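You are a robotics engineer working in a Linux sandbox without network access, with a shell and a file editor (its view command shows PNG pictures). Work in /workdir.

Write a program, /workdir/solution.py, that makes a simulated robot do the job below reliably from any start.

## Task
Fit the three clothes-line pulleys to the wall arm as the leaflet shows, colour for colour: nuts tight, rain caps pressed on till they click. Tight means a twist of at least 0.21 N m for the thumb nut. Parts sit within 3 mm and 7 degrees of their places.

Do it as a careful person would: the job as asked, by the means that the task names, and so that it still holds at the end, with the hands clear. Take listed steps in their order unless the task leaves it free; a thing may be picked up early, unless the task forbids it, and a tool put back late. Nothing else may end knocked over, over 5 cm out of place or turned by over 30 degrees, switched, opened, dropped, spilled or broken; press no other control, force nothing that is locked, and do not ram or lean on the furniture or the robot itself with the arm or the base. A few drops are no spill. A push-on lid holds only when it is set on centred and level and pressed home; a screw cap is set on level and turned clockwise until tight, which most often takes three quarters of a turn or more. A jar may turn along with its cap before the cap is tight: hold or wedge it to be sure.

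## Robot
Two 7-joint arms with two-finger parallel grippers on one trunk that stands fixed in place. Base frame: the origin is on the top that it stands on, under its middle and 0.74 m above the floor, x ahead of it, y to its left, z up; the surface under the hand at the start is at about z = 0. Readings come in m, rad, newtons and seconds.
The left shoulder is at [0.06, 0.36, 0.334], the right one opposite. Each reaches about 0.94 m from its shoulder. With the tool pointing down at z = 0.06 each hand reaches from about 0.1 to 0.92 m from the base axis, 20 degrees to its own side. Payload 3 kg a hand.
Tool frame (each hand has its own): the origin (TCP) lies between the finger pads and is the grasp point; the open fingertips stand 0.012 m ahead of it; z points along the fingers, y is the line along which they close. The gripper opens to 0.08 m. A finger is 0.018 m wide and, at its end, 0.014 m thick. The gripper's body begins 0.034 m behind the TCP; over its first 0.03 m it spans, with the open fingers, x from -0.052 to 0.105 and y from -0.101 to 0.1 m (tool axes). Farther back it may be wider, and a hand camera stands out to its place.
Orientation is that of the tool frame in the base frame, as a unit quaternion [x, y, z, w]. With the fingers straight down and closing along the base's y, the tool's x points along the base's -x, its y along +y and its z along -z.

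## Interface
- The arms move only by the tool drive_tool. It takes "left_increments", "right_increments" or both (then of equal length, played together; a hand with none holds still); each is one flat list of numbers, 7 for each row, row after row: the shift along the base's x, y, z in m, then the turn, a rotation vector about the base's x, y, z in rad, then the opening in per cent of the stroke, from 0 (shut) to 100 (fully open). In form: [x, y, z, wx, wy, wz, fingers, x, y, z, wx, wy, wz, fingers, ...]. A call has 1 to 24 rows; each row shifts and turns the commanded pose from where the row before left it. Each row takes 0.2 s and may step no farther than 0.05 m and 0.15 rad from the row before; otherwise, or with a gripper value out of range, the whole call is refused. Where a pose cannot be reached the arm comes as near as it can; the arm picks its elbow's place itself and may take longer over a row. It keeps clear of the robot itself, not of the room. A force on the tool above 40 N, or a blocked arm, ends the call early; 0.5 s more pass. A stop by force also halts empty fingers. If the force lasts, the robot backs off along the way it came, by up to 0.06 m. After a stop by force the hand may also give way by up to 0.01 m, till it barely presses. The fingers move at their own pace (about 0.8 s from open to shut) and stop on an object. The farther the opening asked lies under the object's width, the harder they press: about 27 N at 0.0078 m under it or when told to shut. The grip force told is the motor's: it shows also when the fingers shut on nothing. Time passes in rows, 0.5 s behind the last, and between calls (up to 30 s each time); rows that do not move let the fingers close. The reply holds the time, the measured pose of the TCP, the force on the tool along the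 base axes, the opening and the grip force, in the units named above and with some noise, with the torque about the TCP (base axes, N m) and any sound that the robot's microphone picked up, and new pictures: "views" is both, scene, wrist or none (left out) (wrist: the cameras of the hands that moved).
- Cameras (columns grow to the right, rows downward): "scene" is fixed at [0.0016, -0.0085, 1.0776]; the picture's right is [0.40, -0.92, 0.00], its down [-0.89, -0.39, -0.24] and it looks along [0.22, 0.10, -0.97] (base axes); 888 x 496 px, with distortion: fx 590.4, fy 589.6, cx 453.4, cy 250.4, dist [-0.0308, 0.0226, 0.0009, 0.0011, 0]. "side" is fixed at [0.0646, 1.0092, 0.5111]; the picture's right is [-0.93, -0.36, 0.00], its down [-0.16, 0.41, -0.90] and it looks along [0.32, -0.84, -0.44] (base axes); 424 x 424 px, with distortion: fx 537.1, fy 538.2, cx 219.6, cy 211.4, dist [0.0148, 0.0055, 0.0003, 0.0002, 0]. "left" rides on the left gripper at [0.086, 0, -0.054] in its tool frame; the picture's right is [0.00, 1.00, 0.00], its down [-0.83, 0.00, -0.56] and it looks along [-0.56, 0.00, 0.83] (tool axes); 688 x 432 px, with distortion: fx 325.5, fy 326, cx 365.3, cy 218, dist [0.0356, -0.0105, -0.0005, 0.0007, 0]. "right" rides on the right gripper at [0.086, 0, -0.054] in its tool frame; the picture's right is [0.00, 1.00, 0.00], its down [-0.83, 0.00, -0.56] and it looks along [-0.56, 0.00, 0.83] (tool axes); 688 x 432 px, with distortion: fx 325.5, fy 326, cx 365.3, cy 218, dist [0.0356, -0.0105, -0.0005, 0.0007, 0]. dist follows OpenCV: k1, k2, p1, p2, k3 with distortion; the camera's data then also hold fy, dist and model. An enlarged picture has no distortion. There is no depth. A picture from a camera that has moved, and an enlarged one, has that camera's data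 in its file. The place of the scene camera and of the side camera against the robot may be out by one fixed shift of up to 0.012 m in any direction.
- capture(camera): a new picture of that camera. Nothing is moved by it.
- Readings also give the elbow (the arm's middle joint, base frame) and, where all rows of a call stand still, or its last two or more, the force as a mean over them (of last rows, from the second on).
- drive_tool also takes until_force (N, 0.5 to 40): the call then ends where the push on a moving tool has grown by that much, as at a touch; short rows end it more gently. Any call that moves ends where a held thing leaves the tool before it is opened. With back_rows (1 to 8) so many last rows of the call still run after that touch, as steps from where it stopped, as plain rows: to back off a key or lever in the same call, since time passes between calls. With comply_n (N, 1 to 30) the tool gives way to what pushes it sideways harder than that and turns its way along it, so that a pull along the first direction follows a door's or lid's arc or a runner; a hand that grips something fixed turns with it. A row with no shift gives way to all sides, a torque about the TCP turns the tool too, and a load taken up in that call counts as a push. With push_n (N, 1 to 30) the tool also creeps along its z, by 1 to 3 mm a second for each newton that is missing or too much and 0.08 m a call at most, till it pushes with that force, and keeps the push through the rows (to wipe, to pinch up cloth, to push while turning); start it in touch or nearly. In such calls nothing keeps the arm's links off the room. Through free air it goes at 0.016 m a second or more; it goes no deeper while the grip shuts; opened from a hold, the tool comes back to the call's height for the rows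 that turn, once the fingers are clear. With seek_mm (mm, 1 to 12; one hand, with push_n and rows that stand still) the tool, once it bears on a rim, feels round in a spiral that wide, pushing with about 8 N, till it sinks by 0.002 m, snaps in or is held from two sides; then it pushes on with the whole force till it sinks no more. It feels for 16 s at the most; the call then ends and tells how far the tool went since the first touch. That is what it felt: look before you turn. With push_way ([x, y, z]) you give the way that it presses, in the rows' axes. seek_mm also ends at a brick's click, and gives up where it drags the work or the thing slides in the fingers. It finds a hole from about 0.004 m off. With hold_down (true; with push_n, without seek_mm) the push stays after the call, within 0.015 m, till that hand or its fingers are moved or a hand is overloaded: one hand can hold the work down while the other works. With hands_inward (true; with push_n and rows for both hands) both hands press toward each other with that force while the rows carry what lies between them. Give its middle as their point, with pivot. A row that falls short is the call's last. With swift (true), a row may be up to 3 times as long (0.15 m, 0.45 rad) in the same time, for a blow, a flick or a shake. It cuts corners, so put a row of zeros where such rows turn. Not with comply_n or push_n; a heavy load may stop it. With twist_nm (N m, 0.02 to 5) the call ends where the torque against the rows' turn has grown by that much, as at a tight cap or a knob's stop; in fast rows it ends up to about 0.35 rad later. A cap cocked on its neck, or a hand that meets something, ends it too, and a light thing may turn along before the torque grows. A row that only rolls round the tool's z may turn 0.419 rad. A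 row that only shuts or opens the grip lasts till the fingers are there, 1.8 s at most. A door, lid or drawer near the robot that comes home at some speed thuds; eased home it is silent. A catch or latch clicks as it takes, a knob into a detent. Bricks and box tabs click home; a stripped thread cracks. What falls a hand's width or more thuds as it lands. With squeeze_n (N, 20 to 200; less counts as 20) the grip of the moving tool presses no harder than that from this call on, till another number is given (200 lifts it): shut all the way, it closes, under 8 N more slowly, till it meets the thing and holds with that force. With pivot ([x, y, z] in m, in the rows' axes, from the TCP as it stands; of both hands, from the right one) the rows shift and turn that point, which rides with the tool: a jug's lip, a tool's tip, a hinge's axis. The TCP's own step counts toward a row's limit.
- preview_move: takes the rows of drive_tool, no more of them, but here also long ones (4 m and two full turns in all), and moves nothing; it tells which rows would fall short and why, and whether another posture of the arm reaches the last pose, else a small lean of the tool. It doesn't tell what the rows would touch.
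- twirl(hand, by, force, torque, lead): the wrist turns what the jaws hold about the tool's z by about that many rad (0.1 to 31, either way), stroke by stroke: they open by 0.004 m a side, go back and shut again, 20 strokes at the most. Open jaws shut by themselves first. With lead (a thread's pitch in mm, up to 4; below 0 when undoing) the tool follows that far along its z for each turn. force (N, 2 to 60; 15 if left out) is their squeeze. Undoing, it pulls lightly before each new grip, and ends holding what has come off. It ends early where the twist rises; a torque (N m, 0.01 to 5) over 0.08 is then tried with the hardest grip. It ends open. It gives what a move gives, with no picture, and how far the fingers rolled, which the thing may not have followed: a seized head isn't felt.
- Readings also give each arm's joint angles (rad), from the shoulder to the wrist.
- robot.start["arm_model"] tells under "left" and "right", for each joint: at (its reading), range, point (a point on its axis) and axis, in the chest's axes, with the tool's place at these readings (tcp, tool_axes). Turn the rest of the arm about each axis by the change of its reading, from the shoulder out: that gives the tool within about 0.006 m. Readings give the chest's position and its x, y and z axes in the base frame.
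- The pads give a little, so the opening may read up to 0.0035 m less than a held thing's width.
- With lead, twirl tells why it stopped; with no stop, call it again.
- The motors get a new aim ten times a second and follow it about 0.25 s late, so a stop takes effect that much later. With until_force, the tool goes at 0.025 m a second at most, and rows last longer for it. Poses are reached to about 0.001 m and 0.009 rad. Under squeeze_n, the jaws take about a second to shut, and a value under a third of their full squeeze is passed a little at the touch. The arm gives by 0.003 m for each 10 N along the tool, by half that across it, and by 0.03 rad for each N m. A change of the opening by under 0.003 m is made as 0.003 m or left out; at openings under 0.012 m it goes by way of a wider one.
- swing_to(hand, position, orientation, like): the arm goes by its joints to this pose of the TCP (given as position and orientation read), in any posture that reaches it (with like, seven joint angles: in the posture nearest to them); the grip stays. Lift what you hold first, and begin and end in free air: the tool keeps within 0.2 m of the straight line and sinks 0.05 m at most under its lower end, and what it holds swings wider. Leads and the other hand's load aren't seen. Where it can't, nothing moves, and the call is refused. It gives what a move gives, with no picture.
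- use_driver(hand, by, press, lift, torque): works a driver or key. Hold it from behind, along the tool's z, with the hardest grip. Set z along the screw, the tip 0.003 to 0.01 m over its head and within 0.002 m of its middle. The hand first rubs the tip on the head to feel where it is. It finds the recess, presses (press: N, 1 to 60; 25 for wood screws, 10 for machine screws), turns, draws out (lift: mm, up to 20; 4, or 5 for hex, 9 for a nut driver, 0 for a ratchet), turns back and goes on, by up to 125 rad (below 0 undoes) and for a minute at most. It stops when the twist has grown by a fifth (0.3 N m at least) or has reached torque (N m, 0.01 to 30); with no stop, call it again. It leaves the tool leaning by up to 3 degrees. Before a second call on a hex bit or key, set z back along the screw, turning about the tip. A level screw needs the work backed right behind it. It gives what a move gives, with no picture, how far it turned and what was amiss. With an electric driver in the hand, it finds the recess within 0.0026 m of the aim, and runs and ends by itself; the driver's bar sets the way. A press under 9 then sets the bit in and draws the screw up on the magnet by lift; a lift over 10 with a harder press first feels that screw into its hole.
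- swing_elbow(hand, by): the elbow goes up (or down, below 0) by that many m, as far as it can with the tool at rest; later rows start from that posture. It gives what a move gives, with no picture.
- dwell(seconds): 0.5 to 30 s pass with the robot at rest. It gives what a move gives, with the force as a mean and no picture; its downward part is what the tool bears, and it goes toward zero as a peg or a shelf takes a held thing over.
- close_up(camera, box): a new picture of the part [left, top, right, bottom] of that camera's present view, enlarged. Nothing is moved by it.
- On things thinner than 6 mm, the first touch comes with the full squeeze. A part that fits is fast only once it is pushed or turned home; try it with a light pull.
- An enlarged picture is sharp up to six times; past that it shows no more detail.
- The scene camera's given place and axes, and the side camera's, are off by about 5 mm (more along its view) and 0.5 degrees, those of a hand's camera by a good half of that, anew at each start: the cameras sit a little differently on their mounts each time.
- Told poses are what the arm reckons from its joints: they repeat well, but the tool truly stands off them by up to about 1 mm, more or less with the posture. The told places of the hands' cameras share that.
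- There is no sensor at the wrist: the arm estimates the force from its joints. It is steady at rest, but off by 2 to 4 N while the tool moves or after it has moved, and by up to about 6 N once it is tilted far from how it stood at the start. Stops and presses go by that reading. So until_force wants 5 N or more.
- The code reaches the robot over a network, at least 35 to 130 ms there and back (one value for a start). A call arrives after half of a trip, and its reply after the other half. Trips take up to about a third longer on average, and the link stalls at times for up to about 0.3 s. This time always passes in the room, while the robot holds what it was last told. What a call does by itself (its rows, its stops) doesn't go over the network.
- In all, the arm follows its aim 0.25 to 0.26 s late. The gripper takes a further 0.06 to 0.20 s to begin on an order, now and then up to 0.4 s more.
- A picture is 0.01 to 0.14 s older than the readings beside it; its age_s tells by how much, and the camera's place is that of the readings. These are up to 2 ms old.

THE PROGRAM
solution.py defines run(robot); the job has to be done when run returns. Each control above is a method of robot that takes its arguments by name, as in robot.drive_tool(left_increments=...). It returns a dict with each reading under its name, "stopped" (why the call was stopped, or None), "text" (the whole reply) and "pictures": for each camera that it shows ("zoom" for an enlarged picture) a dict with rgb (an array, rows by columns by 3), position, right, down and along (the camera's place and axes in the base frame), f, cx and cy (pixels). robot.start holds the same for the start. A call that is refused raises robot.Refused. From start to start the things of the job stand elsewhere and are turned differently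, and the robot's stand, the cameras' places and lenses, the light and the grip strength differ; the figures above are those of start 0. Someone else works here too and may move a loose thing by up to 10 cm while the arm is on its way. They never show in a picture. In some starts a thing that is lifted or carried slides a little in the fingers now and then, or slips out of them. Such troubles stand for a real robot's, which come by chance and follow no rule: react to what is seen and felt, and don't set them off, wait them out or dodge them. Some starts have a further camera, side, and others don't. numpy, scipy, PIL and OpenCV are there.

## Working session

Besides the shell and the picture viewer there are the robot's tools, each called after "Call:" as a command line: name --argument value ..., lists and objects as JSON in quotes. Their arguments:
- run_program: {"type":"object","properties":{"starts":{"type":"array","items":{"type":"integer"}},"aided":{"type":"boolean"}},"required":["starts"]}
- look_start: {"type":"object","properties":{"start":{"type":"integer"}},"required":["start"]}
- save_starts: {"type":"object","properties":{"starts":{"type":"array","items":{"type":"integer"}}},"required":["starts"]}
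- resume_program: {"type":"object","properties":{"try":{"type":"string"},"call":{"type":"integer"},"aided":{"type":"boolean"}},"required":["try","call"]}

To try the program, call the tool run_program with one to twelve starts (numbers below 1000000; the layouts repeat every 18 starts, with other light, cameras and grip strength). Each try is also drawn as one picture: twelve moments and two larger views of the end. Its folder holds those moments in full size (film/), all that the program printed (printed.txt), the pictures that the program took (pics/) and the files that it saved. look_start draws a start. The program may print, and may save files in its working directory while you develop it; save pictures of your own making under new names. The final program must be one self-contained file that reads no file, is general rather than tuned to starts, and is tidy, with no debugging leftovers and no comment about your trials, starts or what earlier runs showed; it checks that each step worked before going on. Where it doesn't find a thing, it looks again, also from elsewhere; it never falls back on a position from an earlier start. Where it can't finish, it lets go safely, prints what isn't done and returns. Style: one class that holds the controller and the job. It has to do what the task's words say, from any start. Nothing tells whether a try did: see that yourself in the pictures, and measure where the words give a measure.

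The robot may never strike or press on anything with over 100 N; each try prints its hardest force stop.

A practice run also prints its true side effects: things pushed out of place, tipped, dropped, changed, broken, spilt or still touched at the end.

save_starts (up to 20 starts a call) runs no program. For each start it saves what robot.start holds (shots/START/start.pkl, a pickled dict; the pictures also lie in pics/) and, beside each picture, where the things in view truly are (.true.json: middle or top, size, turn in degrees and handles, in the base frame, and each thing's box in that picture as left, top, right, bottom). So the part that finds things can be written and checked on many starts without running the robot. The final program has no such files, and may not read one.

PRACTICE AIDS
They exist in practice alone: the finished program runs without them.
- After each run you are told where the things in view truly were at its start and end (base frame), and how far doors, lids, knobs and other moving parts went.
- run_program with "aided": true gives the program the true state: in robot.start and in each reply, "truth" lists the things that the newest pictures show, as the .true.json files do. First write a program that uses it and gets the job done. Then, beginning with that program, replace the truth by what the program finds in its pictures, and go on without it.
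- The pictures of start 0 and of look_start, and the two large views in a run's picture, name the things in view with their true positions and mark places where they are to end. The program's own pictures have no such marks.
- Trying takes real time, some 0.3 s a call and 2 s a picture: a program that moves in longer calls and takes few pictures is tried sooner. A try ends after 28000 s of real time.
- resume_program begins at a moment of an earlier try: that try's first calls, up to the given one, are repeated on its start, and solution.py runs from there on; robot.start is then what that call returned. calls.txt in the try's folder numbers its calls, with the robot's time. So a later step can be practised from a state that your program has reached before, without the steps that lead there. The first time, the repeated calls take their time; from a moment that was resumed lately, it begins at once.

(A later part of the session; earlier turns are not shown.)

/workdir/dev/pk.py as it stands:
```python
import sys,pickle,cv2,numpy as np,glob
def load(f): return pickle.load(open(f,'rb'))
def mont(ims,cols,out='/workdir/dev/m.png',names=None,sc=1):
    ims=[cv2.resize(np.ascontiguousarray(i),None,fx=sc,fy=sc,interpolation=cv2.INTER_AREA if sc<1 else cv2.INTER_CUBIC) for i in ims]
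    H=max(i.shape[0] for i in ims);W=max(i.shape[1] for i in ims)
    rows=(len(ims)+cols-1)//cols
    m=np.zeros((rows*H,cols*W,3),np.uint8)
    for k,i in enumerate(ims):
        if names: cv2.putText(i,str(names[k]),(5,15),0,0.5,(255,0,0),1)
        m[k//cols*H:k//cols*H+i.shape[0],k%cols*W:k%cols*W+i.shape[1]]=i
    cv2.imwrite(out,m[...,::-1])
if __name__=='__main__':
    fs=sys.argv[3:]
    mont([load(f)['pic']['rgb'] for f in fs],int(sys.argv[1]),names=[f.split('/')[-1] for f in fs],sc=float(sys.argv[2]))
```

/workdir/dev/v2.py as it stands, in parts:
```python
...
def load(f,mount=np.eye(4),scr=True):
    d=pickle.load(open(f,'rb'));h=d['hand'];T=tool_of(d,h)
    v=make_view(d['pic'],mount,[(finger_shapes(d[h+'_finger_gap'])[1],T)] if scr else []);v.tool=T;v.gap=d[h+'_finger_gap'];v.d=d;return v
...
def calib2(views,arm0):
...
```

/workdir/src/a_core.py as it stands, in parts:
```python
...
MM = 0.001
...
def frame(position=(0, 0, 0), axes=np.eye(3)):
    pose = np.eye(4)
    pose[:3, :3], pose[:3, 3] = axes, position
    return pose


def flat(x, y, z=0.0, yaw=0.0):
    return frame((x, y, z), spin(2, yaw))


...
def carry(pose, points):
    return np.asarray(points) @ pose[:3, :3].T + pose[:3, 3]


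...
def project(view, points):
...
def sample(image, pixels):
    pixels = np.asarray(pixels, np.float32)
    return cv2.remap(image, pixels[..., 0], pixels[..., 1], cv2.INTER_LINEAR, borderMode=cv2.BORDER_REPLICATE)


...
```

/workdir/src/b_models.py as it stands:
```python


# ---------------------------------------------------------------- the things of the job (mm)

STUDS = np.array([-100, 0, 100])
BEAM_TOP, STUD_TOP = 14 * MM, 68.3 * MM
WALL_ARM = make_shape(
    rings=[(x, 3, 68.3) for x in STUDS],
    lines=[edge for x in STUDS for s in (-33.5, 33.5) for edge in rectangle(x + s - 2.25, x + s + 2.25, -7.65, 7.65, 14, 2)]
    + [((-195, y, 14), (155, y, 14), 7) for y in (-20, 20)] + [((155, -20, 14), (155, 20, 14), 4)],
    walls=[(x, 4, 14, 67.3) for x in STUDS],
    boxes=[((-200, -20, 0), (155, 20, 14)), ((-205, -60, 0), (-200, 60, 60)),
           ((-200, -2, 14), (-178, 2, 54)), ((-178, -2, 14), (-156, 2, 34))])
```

Call:
run_program --starts '[34,18]' --aided true

```text
start 34: the program ran to its end; ended at 68 s after 44 calls; force stops 0; side effects: none; picture: runs/014_start34/film.png
truly, at the start (base frame, m): wall arm middle [0.335, 0.17, 0.034], turned -90.0 degrees; axle bush middle [0.253, 0.42, 0.016], turned -88.0 degrees; green pulley middle [0.435, 0.512, 0.013], turned -88.0 degrees; line guard middle [0.233, -0.082, 0.02], turned 3.0 degrees; axle bush middle [0.345, 0.423, 0.016], turned -88.0 degrees; red pulley middle [0.251, 0.507, 0.013], turned -88.0 degrees; line guard middle [0.333, -0.077, 0.02], turned 3.0 degrees; axle bush middle [0.437, 0.425, 0.016], turned -88.0 degrees; blue pulley middle [0.343, 0.51, 0.013], turned -88.0 degrees; line guard middle [0.432, -0.073, 0.02], turned 3.0 degrees; thumb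 nut middle [0.244, -0.141, 0.011], turned -87.0 degrees; rain cap middle [0.246, -0.195, 0.013], turned -87.0 degrees; thumb nut middle [0.335, -0.137, 0.011], turned -87.0 degrees; rain cap middle [0.338, -0.191, 0.013], turned -87.0 degrees; thumb nut middle [0.427, -0.133, 0.011], turned -87.0 degrees; rain cap middle [0.43, -0.187, 0.013], turned -87.0 degrees
truly, at the end (base frame, m): wall arm middle [0.335, 0.17, 0.034], turned -90.0 degrees; axle bush middle [0.253, 0.42, 0.016], turned -88.0 degrees; green pulley middle [0.435, 0.512, 0.013], turned -88.0 degrees; line guard middle [0.234, -0.082, 0.02], turned 3.0 degrees; axle bush middle [0.345, 0.423, 0.016], turned -88.0 degrees; red pulley middle [0.251, 0.507, 0.013], turned -88.0 degrees; line guard middle [0.333, -0.077, 0.02], turned 3.0 degrees; axle bush middle [0.437, 0.425, 0.016], turned -88.0 degrees; blue pulley middle [0.343, 0.51, 0.013], turned -88.0 degrees; line guard middle [0.432, -0.072, 0.02], turned 3.0 degrees; thumb nut middle [0.244, -0.141, 0.011], turned -87.0 degrees; rain cap middle [0.246, -0.195, 0.013], turned -87.0 degrees; thumb nut middle [0.336, -0.137, 0.011], turned -87.0 degrees; rain cap middle [0.338, -0.191, 0.013], turned -87.0 degrees; thumb nut middle [0.427, -0.133, 0.011], turned -87.0 degrees; rain cap middle [0.43, -0.187, 0.013], turned -87.0 degrees
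thumb nut [(None, 21.9, 22.1, 0.0295), (20, 22.3, 22.3, 0.0295), (30, 21.9, 21.9, 0.0295), (40, 21.9, 22.1, 0.0295), (60, 22.1, 22.0, 0.0295), (200, 21.7, 22.3, 0.0295)]
rain cap [(None, 22.3, 21.7, 0.0154), (20, 21.9, 22.1, 0.0154), (30, 22.3, 21.8, 0.0154), (40, 21.9, 22.2, 0.0154), (60, 21.9, 22.4, 0.0154), (200, 21.4, 22.6, 0.0154)]

start 18: the program ran to its end; ended at 68 s after 44 calls; force stops 0; side effects: none; picture: runs/014_start18/film.png
truly, at the start (base frame, m): wall arm middle [0.345, 0.185, 0.034], turned -87.0 degrees; axle bush middle [0.253, 0.428, 0.016], turned -90.0 degrees; green pulley middle [0.437, 0.515, 0.013], turned -90.0 degrees; line guard middle [0.219, -0.098, 0.02], turned -4.0 degrees; axle bush middle [0.345, 0.428, 0.016], turned -90.0 degrees; red pulley middle [0.253, 0.515, 0.013], turned -90.0 degrees; line guard middle [0.318, -0.105, 0.02], turned -4.0 degrees; axle bush middle [0.437, 0.428, 0.016], turned -90.0 degrees; blue pulley middle [0.345, 0.515, 0.013], turned -90.0 degrees; line guard middle [0.417, -0.113, 0.02], turned -4.0 degrees; thumb nut middle [0.222, -0.159, 0.011], turned -94.0 degrees; rain cap middle [0.218, -0.212, 0.013], turned -94.0 degrees; thumb nut middle [0.314, -0.165, 0.011], turned -94.0 degrees; rain cap middle [0.31, -0.219, 0.013], turned -94.0 degrees; thumb nut middle [0.405, -0.172, 0.011], turned -94.0 degrees; rain cap middle [0.401, -0.226, 0.013], turned -94.0 degrees
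truly, at the end (base frame, m): wall arm middle [0.345, 0.185, 0.034], turned -87.0 degrees; axle bush middle [0.253, 0.428, 0.016], turned -90.0 degrees; green pulley middle [0.437, 0.515, 0.013], turned -90.0 degrees; line guard middle [0.219, -0.098, 0.02], turned -4.0 degrees; axle bush middle [0.345, 0.428, 0.016], turned -90.0 degrees; red pulley middle [0.253, 0.515, 0.013], turned -90.0 degrees; line guard middle [0.318, -0.105, 0.02], turned -4.0 degrees; axle bush middle [0.437, 0.428, 0.016], turned -90.0 degrees; blue pulley middle [0.345, 0.515, 0.013], turned -90.0 degrees; line guard middle [0.417, -0.113, 0.02], turned -4.0 degrees; thumb nut middle [0.222, -0.159, 0.011], turned -94.0 degrees; rain cap middle [0.218, -0.212, 0.013], turned -94.0 degrees; thumb nut middle [0.314, -0.165, 0.011], turned -94.0 degrees; rain cap middle [0.31, -0.219, 0.013], turned -94.0 degrees; thumb nut middle [0.405, -0.172, 0.011], turned -94.0 degrees; rain cap middle [0.401, -0.226, 0.013], turned -94.0 degrees
thumb nut [(None, 43.9, 44.2, 0.029), (20, 17.0, 17.2, 0.0294), (30, 27.7, 27.4, 0.0291), (40, 43.7, 44.4, 0.029), (60, 44.1, 43.7, 0.029), (200, 44.1, 44.4, 0.029)]
rain cap [(None, 43.7, 44.1, 0.015), (20, 16.5, 17.1, 0.0155), (30, 28.8, 28.9, 0.0154), (40, 43.9, 43.7, 0.015), (60, 44.0, 43.8, 0.015), (200, 44.0, 43.6, 0.015)]
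```

View /workdir/dev/m.png

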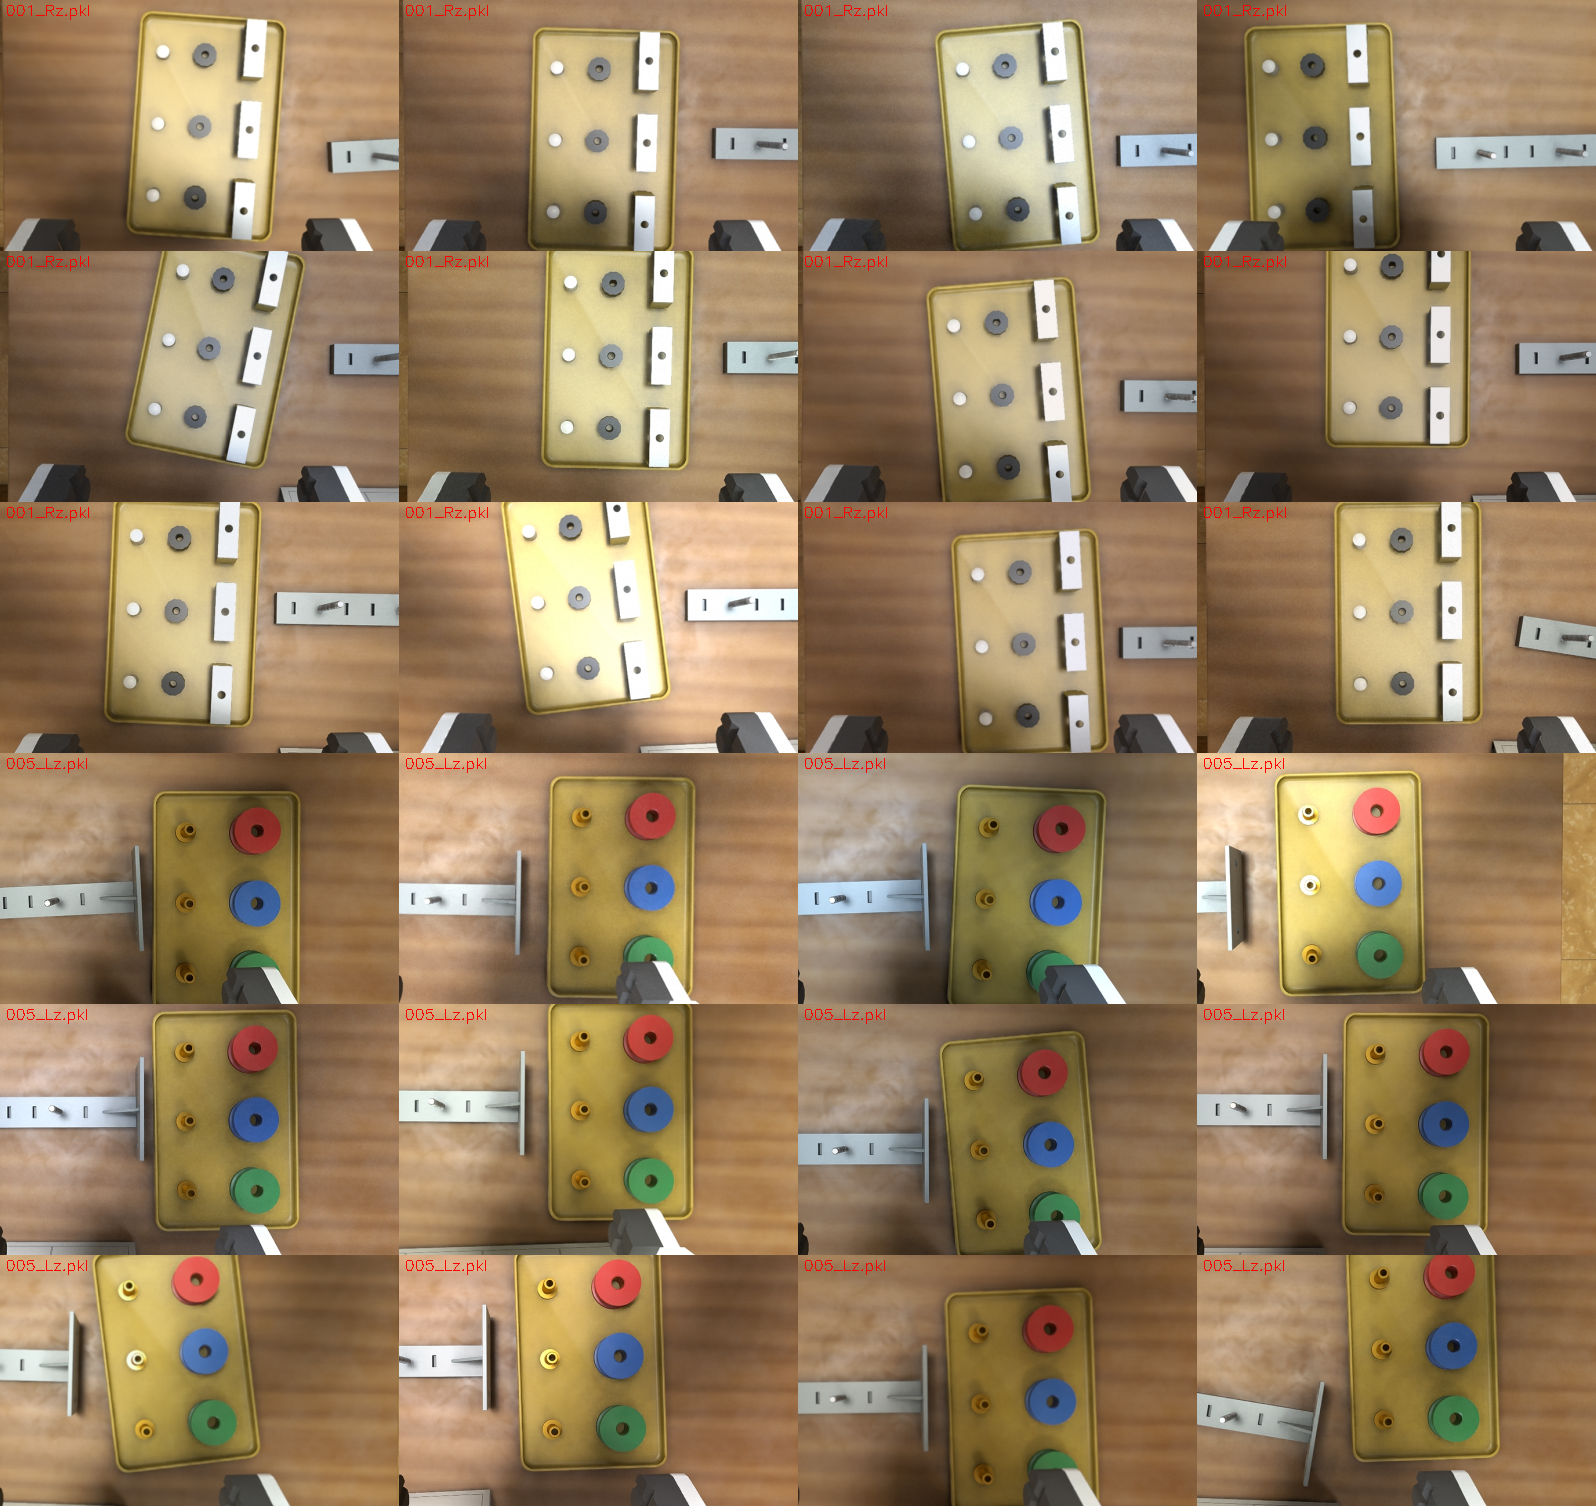

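```bash
cd /workdir/dev; cat > t7.py <<'EOF'
from v2 import *
def ortho(v,pose,ax,r0,r1,sc,grid=10):
    u,w=np.meshgrid(np.arange(*r0,1/sc),np.arange(*r1,1/sc));P=np.zeros(u.shape+(3,));P[...,ax[0]]=u;P[...,ax[1]]=w
    im=sample(v.rgb,project(v,carry(pose,P*MM))).copy()
    for k in range(r0[0],r0[1],grid): cv2.line(im,(int((k-r0[0])*sc),0),(int((k-r0[0])*sc),12 if k%50 else 2000),(255,0,0),1)
    for k in range(r1[0],r1[1],grid): cv2.line(im,(0,int((k-r1[0])*sc)),(12 if k%50 else 2000,int((k-r1[0])*sc)),(255,0,0),1)
    return im
if __name__=='__main__':
    d='../runs/013_start29/'
    M=calib2([load(f,scr=False) for f in sorted(glob.glob(d+'*calleft.pkl'))],flat(.285,.145,0,-np.pi/2))
    v=load(d+'004_L.pkl',M);a=ortho(v,flat(.303,.469,.014),(0,1),(-150,150),(-100,100),2.5)
    v=load(d+'006_calleft.pkl',M);b=ortho(v,flat(.285,.145,0,-np.pi/2)@frame((-.2,0,0)),(1,2),(-100,100),(-10,90),3.5)[::-1]
    mont([a,b,load(d+'002_leaf.pkl').rgb,load(d+'003_leafz.pkl').rgb],2)
EOF
python3 t7.py
```

```text
  fingers [-2.591 -1.28  -0.752 -0.153  0.103 -0.178] 0.93 arm [284.839 145.143  -0.802   0.069  -0.021 -89.876] [-0.057 -0.03 ] 0.93
  fingers [-2.482 -1.193 -0.803 -0.096  0.055 -0.161] 0.93 arm [284.712 145.085  -0.8    -0.003  -0.006 -89.91 ] [-0.002  0.006] 0.93
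```

View /workdir/dev/m.png

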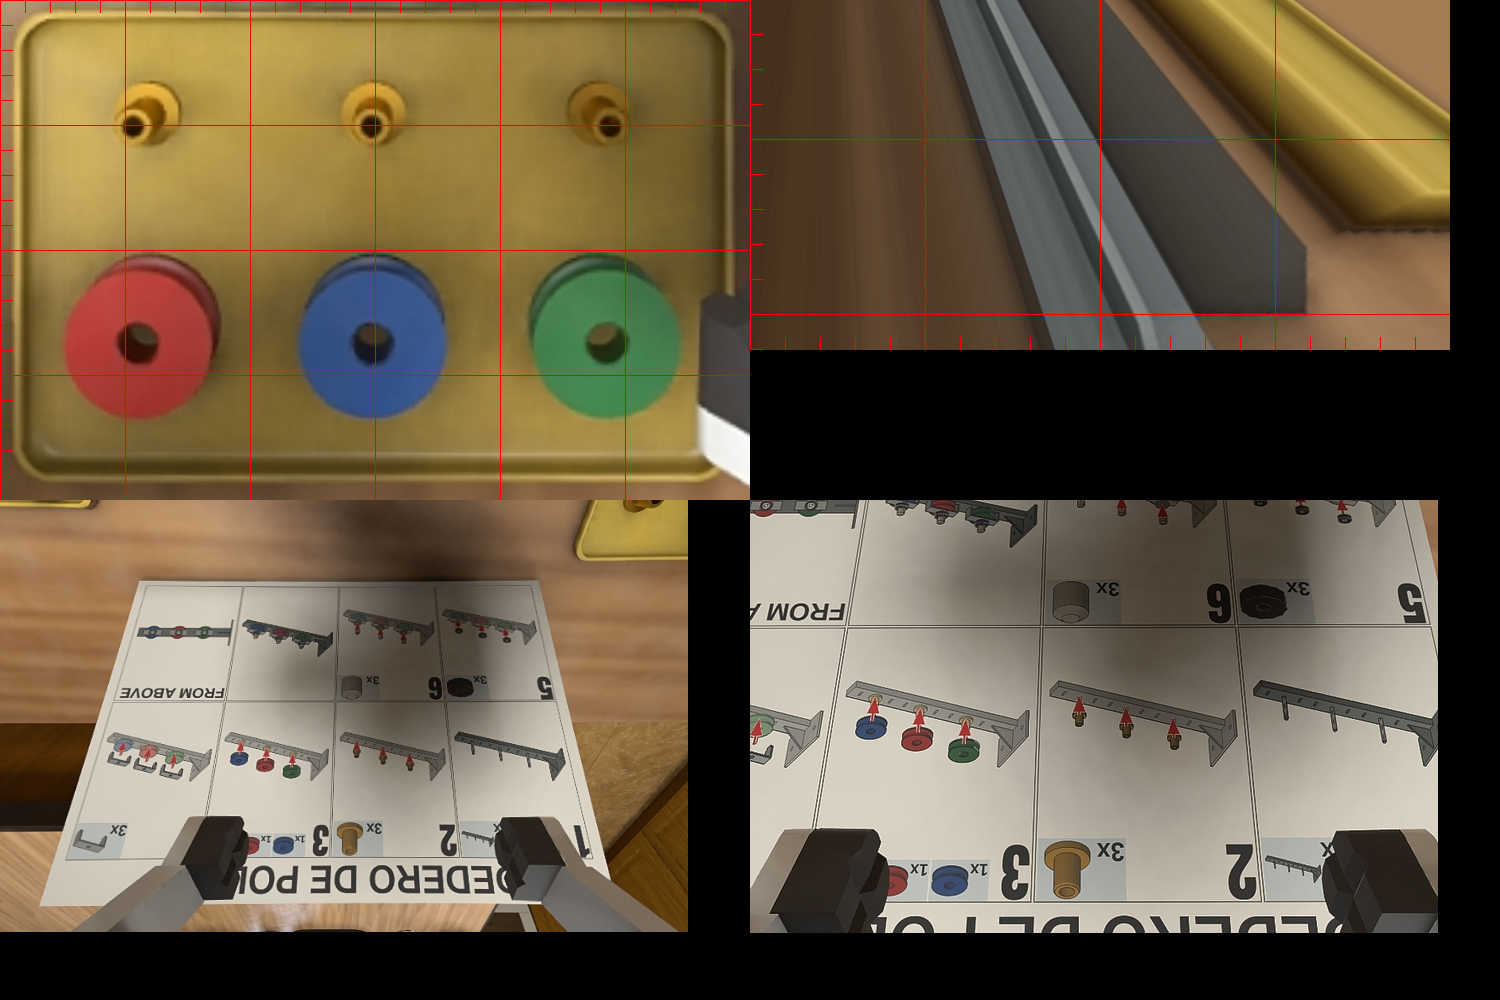

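```bash
cd /workdir; ls; ls src dev runs; wc -l src/*; cat src/a_core.py
```

```text
dev
pics
runs
shots
solution.py
src
start0
dev:
ba3.pkl
e10.py
e11.py
e12.py
e13.py
e14.py
e8.py
e9.py
fing.pkl
head.py
ik.py
kin.py
lay.py
layouts.txt
m.png
m.py
m3.pkl
m_left_0.png
m_left_1.png
m_left_2.png
m_right_0.png
m_right_1.png
m_right_2.png
m_scene_0.png
m_scene_1.png
m_scene_2.png
mont.py
mont2.py
pk.py
t1.py
t2.py
t3.py
t4.py
t5.py
t6.py
t7.py
v2.py
vis.py
y.py

runs:
002_start0
003_start3
004_start3
005_start3
006_start3
007_start3
008_start3
009_start3
010_start3
011_start3
012_start0
013_start18
013_start19
013_start20
013_start22
013_start23
013_start25
013_start27
013_start29
013_start31
013_start32
013_start34
013_start35
014_start18
014_start34

src:
a_core.py
b_models.py
c_arms.py
  324 src/a_core.py
   13 src/b_models.py
   56 src/c_arms.py
  393 total
import itertools
from types import SimpleNamespace as Bag

import cv2
import numpy as np
from scipy.spatial.transform import Rotation

MM = 0.001
UP = np.array([0.0, 0.0, 1.0])


# ---------------------------------------------------------------- geometry

def unit(v):
    return v / (np.linalg.norm(v, axis=-1, keepdims=True) + 1e-12)


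def wrap(angle, period=2 * np.pi):
    return (angle + period / 2) % period - period / 2


def spin(axis, angle):
    """Rotation matrices about the x (0), y (1) or z (2) axis; angle may be an array."""
    angle = np.asarray(angle, float)
    i, j = (axis + 1) % 3, (axis + 2) % 3
    m = np.zeros(angle.shape + (3, 3))
    m[..., axis, axis] = 1
    m[..., i, i] = m[..., j, j] = np.cos(angle)
    m[..., j, i] = np.sin(angle)
    m[..., i, j] = -np.sin(angle)
    return m


def frame(position=(0, 0, 0), axes=np.eye(3)):
    pose = np.eye(4)
    pose[:3, :3], pose[:3, 3] = axes, position
    return pose


def flat(x, y, z=0.0, yaw=0.0):
    return frame((x, y, z), spin(2, yaw))


def invert(pose):
    return frame(-pose[:3, :3].T @ pose[:3, 3], pose[:3, :3].T)


def carry(pose, points):
    return np.asarray(points) @ pose[:3, :3].T + pose[:3, 3]


def shifted(pose, by):
    return frame(pose[:3, 3] + by, pose[:3, :3])


def rotvec(axes):
    return Rotation.from_matrix(axes).as_rotvec()


def turned(vector):
    return Rotation.from_rotvec(vector).as_matrix()


def yaw_of(pose):
    return np.arctan2(pose[1, 0], pose[0, 0])


def tilt_of(pose):
    return np.arccos(np.clip(pose[2, 2], -1, 1))


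# ---------------------------------------------------------------- shapes

def make_shape(rings=(), lines=(), walls=(), boxes=(), step=1.5):
    """A model, given in mm: circles (x, radius, z) and lines (a, b[, step]) that show as
    edges, and the upright cylinders (x, radius, z0, z1) and boxes (low, high) it is made of."""
    points, tangents = [np.zeros((0, 3))], [np.zeros((0, 3))]
    for x, radius, z in rings:
        a = np.linspace(0, 2 * np.pi, int(np.clip(2 * np.pi * radius / step, 14, 64)), endpoint=False)
        points.append(np.c_[x + radius * np.cos(a), radius * np.sin(a), z + 0 * a])
        tangents.append(np.c_[-np.sin(a), np.cos(a), 0 * a])
    for a, b, *own in lines:
        a, b = np.array(a, float), np.array(b, float)
        length = np.linalg.norm(b - a)
        count = max(2, int(length / (own[0] if own else step)))
        inset = min(1.5 / length, 0.35)
        points.append(a + np.linspace(inset, 1 - inset, count)[:, None] * (b - a))
        tangents.append(np.tile(unit(b - a), (count, 1)))
    return Bag(points=np.vstack(points) * MM, tangents=np.vstack(tangents),
               walls=np.reshape(walls, (-1, 4)) * MM, boxes=np.reshape(boxes, (-1, 2, 3)) * MM)


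def rectangle(x0, x1, y0, y1, z, step=1.5):
    corners = [(x0, y0, z), (x1, y0, z), (x1, y1, z), (x0, y1, z)]
    return [(corners[i - 1], corners[i], step) for i in range(4)]


def outline(shape, eye):
    """Points and directions of a shape's edges and silhouettes for an eye in its own frame."""
    points, tangents = [shape.points], [shape.tangents]
    for x, radius, z0, z1 in shape.walls:
        away = np.array([eye[0] - x, eye[1]])
        reach = np.linalg.norm(away)
        if z1 - z0 < 6 * MM or reach < 2.5 * radius:
            continue
        z = np.arange(z0 + 1.5 * MM, z1 - 1.4 * MM, max(1.5 * MM, (z1 - z0) / 14))
        for side in (-1, 1):
            a = np.arctan2(away[1], away[0]) + side * np.arccos(radius / reach)
            points.append(np.c_[0 * z + x + radius * np.cos(a), 0 * z + radius * np.sin(a), z])
            tangents.append(np.tile(UP, (len(z), 1)))
    return np.vstack(points), np.vstack(tangents)


def distance(shape, points):
    """Signed distance from points in a shape's frame to its body."""
    best = np.full(points.shape[:-1], 1.0)
    outside = [np.stack([np.hypot(points[..., 0] - x, points[..., 1]) - radius,
                         np.abs(points[..., 2] - (z0 + z1) / 2) - (z1 - z0) / 2], -1)
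               for x, radius, z0, z1 in shape.walls]
    outside += [np.abs(points - (low + high) / 2) - (high - low) / 2 for low, high in shape.boxes]
    for d in outside:
        best = np.minimum(best, np.linalg.norm(np.maximum(d, 0), axis=-1) + np.minimum(d.max(-1), 0))
    return best


def blocked(shape, points, eye, grow):
    """Which points (in a shape's frame) the shape, grown by that much, hides from the eye."""
    way = eye - points
    way = np.where(np.abs(way) < 1e-9, 1e-9, way)
    hit = np.zeros(len(points), bool)
    for low, high in shape.boxes:
        a, b = (low - grow - points) / way, (high + grow - points) / way
        hit |= np.maximum(np.minimum(a, b).max(1), 0) < np.minimum(np.maximum(a, b).min(1), 1)
    for x, radius, z0, z1 in shape.walls:
        p = points[:, :2] - (x, 0)
        square = (way[:, :2] ** 2).sum(1)
        middle = -(p * way[:, :2]).sum(1) / square
        half = np.sqrt(np.maximum(middle ** 2 - ((p ** 2).sum(1) - (radius + grow) ** 2) / square, 0))
        a, b = (z0 - grow - points[:, 2]) / way[:, 2], (z1 + grow - points[:, 2]) / way[:, 2]
        hit |= (np.max([np.minimum(a, b), middle - half, 0 * a], 0)
                < np.min([np.maximum(a, b), middle + half, 0 * a + 1], 0))
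    return hit


FINGER_EDGES = [((6.2, 0.5, 12.2), (9.2, 9.6, 9.8)), ((8.4, 14.35, 10.3), (8.7, 14.4, -5.3)),
                ((8.95, 8.15, -5.25), (-8.9, 8.1, -5.35)), ((-8.8, 0.3, -4.9), (-8.95, 8.5, -5.05)),
                ((-9.15, 0.13, -4.95), (-9.05, 0.04, 1.45)), ((8.75, 0.2, -4.95), (9.0, 8.3, -5.15)),
                ((9.0, 15.55, -5.55), (9.75, 21.25, -15.2)), ((8.85, 8.0, -5.45), (10.2, 16.9, -20.9)),
                ((-9.15, 8.15, -5.65), (-9.7, 12.4, -13.1))]
FINGER_BOXES = [((-9, -0.5, -5.5), (9, 14.5, 12)), ((-10, 8, -13), (10, 20, -5)),
                ((-10.5, 12, -22), (10.5, 25, -13)), ((-10.5, 13, -34), (10.5, 27, -22))]


def finger_shapes(gap):
    """The fingers at an opening: their edges as the hand's camera sees them, and their bodies."""
    def both(pairs):
        return [[(x, side * (y + gap / MM / 2), z) for x, y, z in pair] for pair in pairs for side in (-1, 1)]
    return make_shape(lines=both(FINGER_EDGES), step=1.0), make_shape(boxes=np.sort(both(FINGER_BOXES), 1))


# ---------------------------------------------------------------- pictures

def make_view(picture, mount=np.eye(4), screens=()):
    """A picture with its camera, corrected by mount, and the (shape, pose) pairs that hide things."""
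    u, _, vt = np.linalg.svd(np.array([picture["right"], picture["down"], picture["along"]]).T)
    rgb = np.ascontiguousarray(picture["rgb"])
    return Bag(rgb=rgb, tone=cv2.GaussianBlur(np.sqrt(rgb.astype(np.float32) + 8) * 16, (0, 0), 0.7),
               pose=frame(picture["position"], u @ vt) @ mount, screens=list(screens),
               focal=np.array([picture["f"], picture.get("fy", picture["f"])]),
               centre=np.array([picture["cx"], picture["cy"]]),
               lens=np.array(picture.get("dist", np.zeros(5)), float))


def project(view, points):
    c = carry(invert(view.pose), points)
    depth = np.maximum(c[..., 2], 1e-4)
    x, y = c[..., 0] / depth, c[..., 1] / depth
    x, y = np.clip(x, -3, 3), np.clip(y, -3, 3)
    r = np.minimum(x * x + y * y, 2.2)
    k1, k2, p1, p2, k3 = view.lens
    return np.stack([x * k + 2 * p1 * x * y + p2 * (r + 2 * x * x),
                     y * k + p1 * (r + 2 * y * y) + 2 * p2 * x * y], -1) * view.focal + view.centre


def on_level(view, pixels, z):
    """Where the rays through pixels meet the level plane at height z."""
    matrix = np.array([[view.focal[0], 0, view.centre[0]], [0, view.focal[1], view.centre[1]], [0, 0, 1]])
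    plain = cv2.undistortPoints(np.array(pixels, float).reshape(-1, 1, 2), matrix, view.lens).reshape(-1, 2)
    rays = np.c_[plain, np.ones(len(plain))] @ view.pose[:3, :3].T
    return view.pose[:3, 3] + rays * (z - view.pose[2, 3]) / np.minimum(rays[:, 2:], -1e-3)


def sample(image, pixels):
    pixels = np.asarray(pixels, np.float32)
    return cv2.remap(image, pixels[..., 0], pixels[..., 1], cv2.INTER_LINEAR, borderMode=cv2.BORDER_REPLICATE)


def in_sight(view, points, others=()):
    pixels = project(view, points)
    seen = np.all((pixels > 3) & (pixels < np.array(view.rgb.shape[1::-1]) - 4), 1)
    for shape, pose in [*view.screens, *others]:
        back = invert(pose)
        seen &= ~blocked(shape, carry(back, points), carry(back, view.pose[:3, 3]), 0.6 * MM)
    return seen


def visible_outline(view, shape, pose, others=()):
    eye = carry(invert(pose), view.pose[:3, 3])
    points, tangents = outline(shape, eye)
    keep = ~blocked(shape, points, eye, -0.15 * MM) & in_sight(view, carry(pose, points), others)
    return points[keep], tangents[keep]


def find_edges(view, points, tangents, reach):
    """Looks across each model edge, up to reach (m) away, for an edge in the picture that runs
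    the same way. Gives its pixel, the normal, the pixels to a metre there and its strength."""
    pixels = project(view, points)
    along = unit(project(view, points + tangents * 1e-4) - pixels)
    normals = along[:, ::-1] * (-1, 1)
    scale = view.focal[0] / np.linalg.norm(points - view.pose[:3, 3], axis=1)
    width = max(1.5, reach * np.median(scale))
    offsets = np.arange(-np.ceil(width) - 1, np.ceil(width) + 1.1, 0.5)
    spread = max(1.0, 0.5 * MM * np.median(scale))
    lanes = [sample(view.tone, (pixels + k * spread * along)[:, None] + offsets[:, None] * normals[:, None])
             for k in (-1, -0.5, 0, 0.5, 1)]
    profile = np.mean(lanes, 0)
    slope = np.linalg.norm(profile[:, 2:] - profile[:, :-2], axis=2)
    aside = np.linalg.norm(lanes[-1] - lanes[0], axis=2)[:, 2:-2] / (2 * spread)
    offsets, middle = offsets[2:-2], slope[:, 1:-1]
    peaks = (middle >= slope[:, 2:]) & (middle > slope[:, :-2]) & (aside < 0.6 * middle)
    merit = peaks * np.sqrt(middle) * np.exp(-0.5 * (offsets / width) ** 2)
    rows, best = np.arange(len(points)), merit.argmax(1)
    a, b, c = (slope[rows, best + k] for k in range(3))
    offset = offsets[best] + np.clip(0.25 * (a - c) / np.minimum(a - 2 * b + c, -1e-6), -0.5, 0.5)
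    return pixels + offset[:, None] * normals, normals, scale, b * (merit.max(1) > 0)


def fit(shape, pose, views, freedom, reaches, others=()):
    """Moves a shape from pose till its edges lie on those in the views. freedom is how far it may
    be off, along and about its own axes. Gives the pose and the share of its edges that were found."""
    change, freedom = np.zeros(6), np.array(freedom, float)

    def at(change):
        return pose @ frame(change[:3], turned(change[3:]))

    share = 0.0
    for reach in reaches:
        marks = []
        for view in views:
            now = at(change)
            points, tangents = visible_outline(view, shape, now, others)
            if len(points):
                marks.append((view, points, *find_edges(view, carry(now, points), tangents @ now[:3, :3].T, reach)))
        if sum(len(mark[1]) for mark in marks) < 12:
            return pose, 0.0
        scale = np.concatenate([mark[4] for mark in marks])
        strength = np.concatenate([mark[5] for mark in marks])
        noise = np.hypot(0.25, 0.06 * MM * scale)

        def misses(change):
            now = at(change)
            return np.concatenate([((project(view, carry(now, points)) - found) * normals).sum(1)
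                                   for view, points, found, normals, _, _ in marks])

        miss = misses(change)
        slopes = np.array([(misses(change + step) - miss) / 1e-5 for step in np.eye(6) * 1e-5]).T
        step = np.zeros(6)
        for share_of_reach in (0.6, 0.4, 0.25, 0.15, 0.1):
            width = np.maximum(share_of_reach * reach * scale, 1.5 * noise)
            weight = np.clip(strength / 6 - 0.3, 0, 1) / (1 + ((miss + slopes @ step) / width) ** 2) ** 2 / width ** 2
            step = -np.linalg.solve(slopes.T @ (slopes * weight[:, None]) + np.diag(freedom ** -2),
                                    slopes.T @ (weight * miss) + change / freedom ** 2)
        change = change + step
        share = np.mean((np.abs(miss + slopes @ step) < 2.5 * noise) & (strength > 2.5))
    return at(change), share


def edge_field(tone, blur):
    """Twice the direction of each pixel's edge as a vector: near 1 long at a clear edge, else short."""
    gx, gy = (cv2.Sobel(tone, cv2.CV_32F, dx, 1 - dx, scale=0.125) for dx in (1, 0))
    xx, yy, xy = (gx * gx).sum(2), (gy * gy).sum(2), (gx * gy).sum(2)
    size = np.sqrt(xx + yy)
    crest = np.clip((size - cv2.GaussianBlur(size, (0, 0), 2.0)) / (0.25 * size + 0.7), 0, 1)
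    field = np.dstack([xx - yy, 2 * xy]) * (crest / (xx + yy + 6.0))[..., None]
    return cv2.GaussianBlur(field, (0, 0), blur) * np.float32(max(1.0, blur))


def lattice(half, step):
    axes = [np.arange(-int(h / step), int(h / step) + 1) * step for h in half]
    return np.stack(np.meshgrid(*axes, indexing="ij"), -1).reshape(-1, len(half))


def search(shape, poses, view, half, step, others=(), keep=4):
    """Tries the poses at shifts of up to half along the base axes, and gives the best few
    that lie apart, by how well the picture's edges match."""
    shifts = lattice(half, step)
    scale = view.focal[0] / np.linalg.norm(poses[0][:3, 3] - view.pose[:3, 3])
    field = edge_field(view.tone, max(0.7, 0.45 * step * scale))
    scores = np.zeros((len(poses), len(shifts)))
    for row, pose in zip(scores, poses):
        points, tangents = visible_outline(view, shape, pose, others)
        if len(points) < 10:
            continue
        thin = slice(None, None, max(1, len(points) // 90))
        points, tangents = carry(pose, points[thin]), tangents[thin] @ pose[:3, :3].T
        t = unit(project(view, points + tangents * 1e-4) - project(view, points))
        wanted = np.c_[t[:, 1] ** 2 - t[:, 0] ** 2, -2 * t[:, 0] * t[:, 1]].astype(np.float32)
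        for i in range(0, len(shifts), 4000):
            found = sample(field, project(view, points + shifts[i:i + 4000, None]))
            row[i:i + 4000] = np.maximum((found * wanted).sum(2), 0).mean(1)
    best = []
    for _ in range(keep):
        i, j = np.unravel_index(scores.argmax(), scores.shape)
        best.append(shifted(poses[i], shifts[j]))
        scores[i, np.linalg.norm(shifts - shifts[j], axis=1) < 2.1 * step] = -1
    return best


def locate(shape, poses, views, half, step, freedom, others=(), keep=4):
    """A coarse search in the first view, then a fine fit in all. Gives the pose and its merit."""
    reaches = [r for r in (3 * MM, 2 * MM) if r < 1.6 * step] + [1.2 * MM, 0.7 * MM, 0.4 * MM, 0.3 * MM]
    starts = search(shape, poses, views[0], half, step, others, keep)
    return max((fit(shape, start, views, freedom, reaches, others) for start in starts), key=lambda f: f[1])
```

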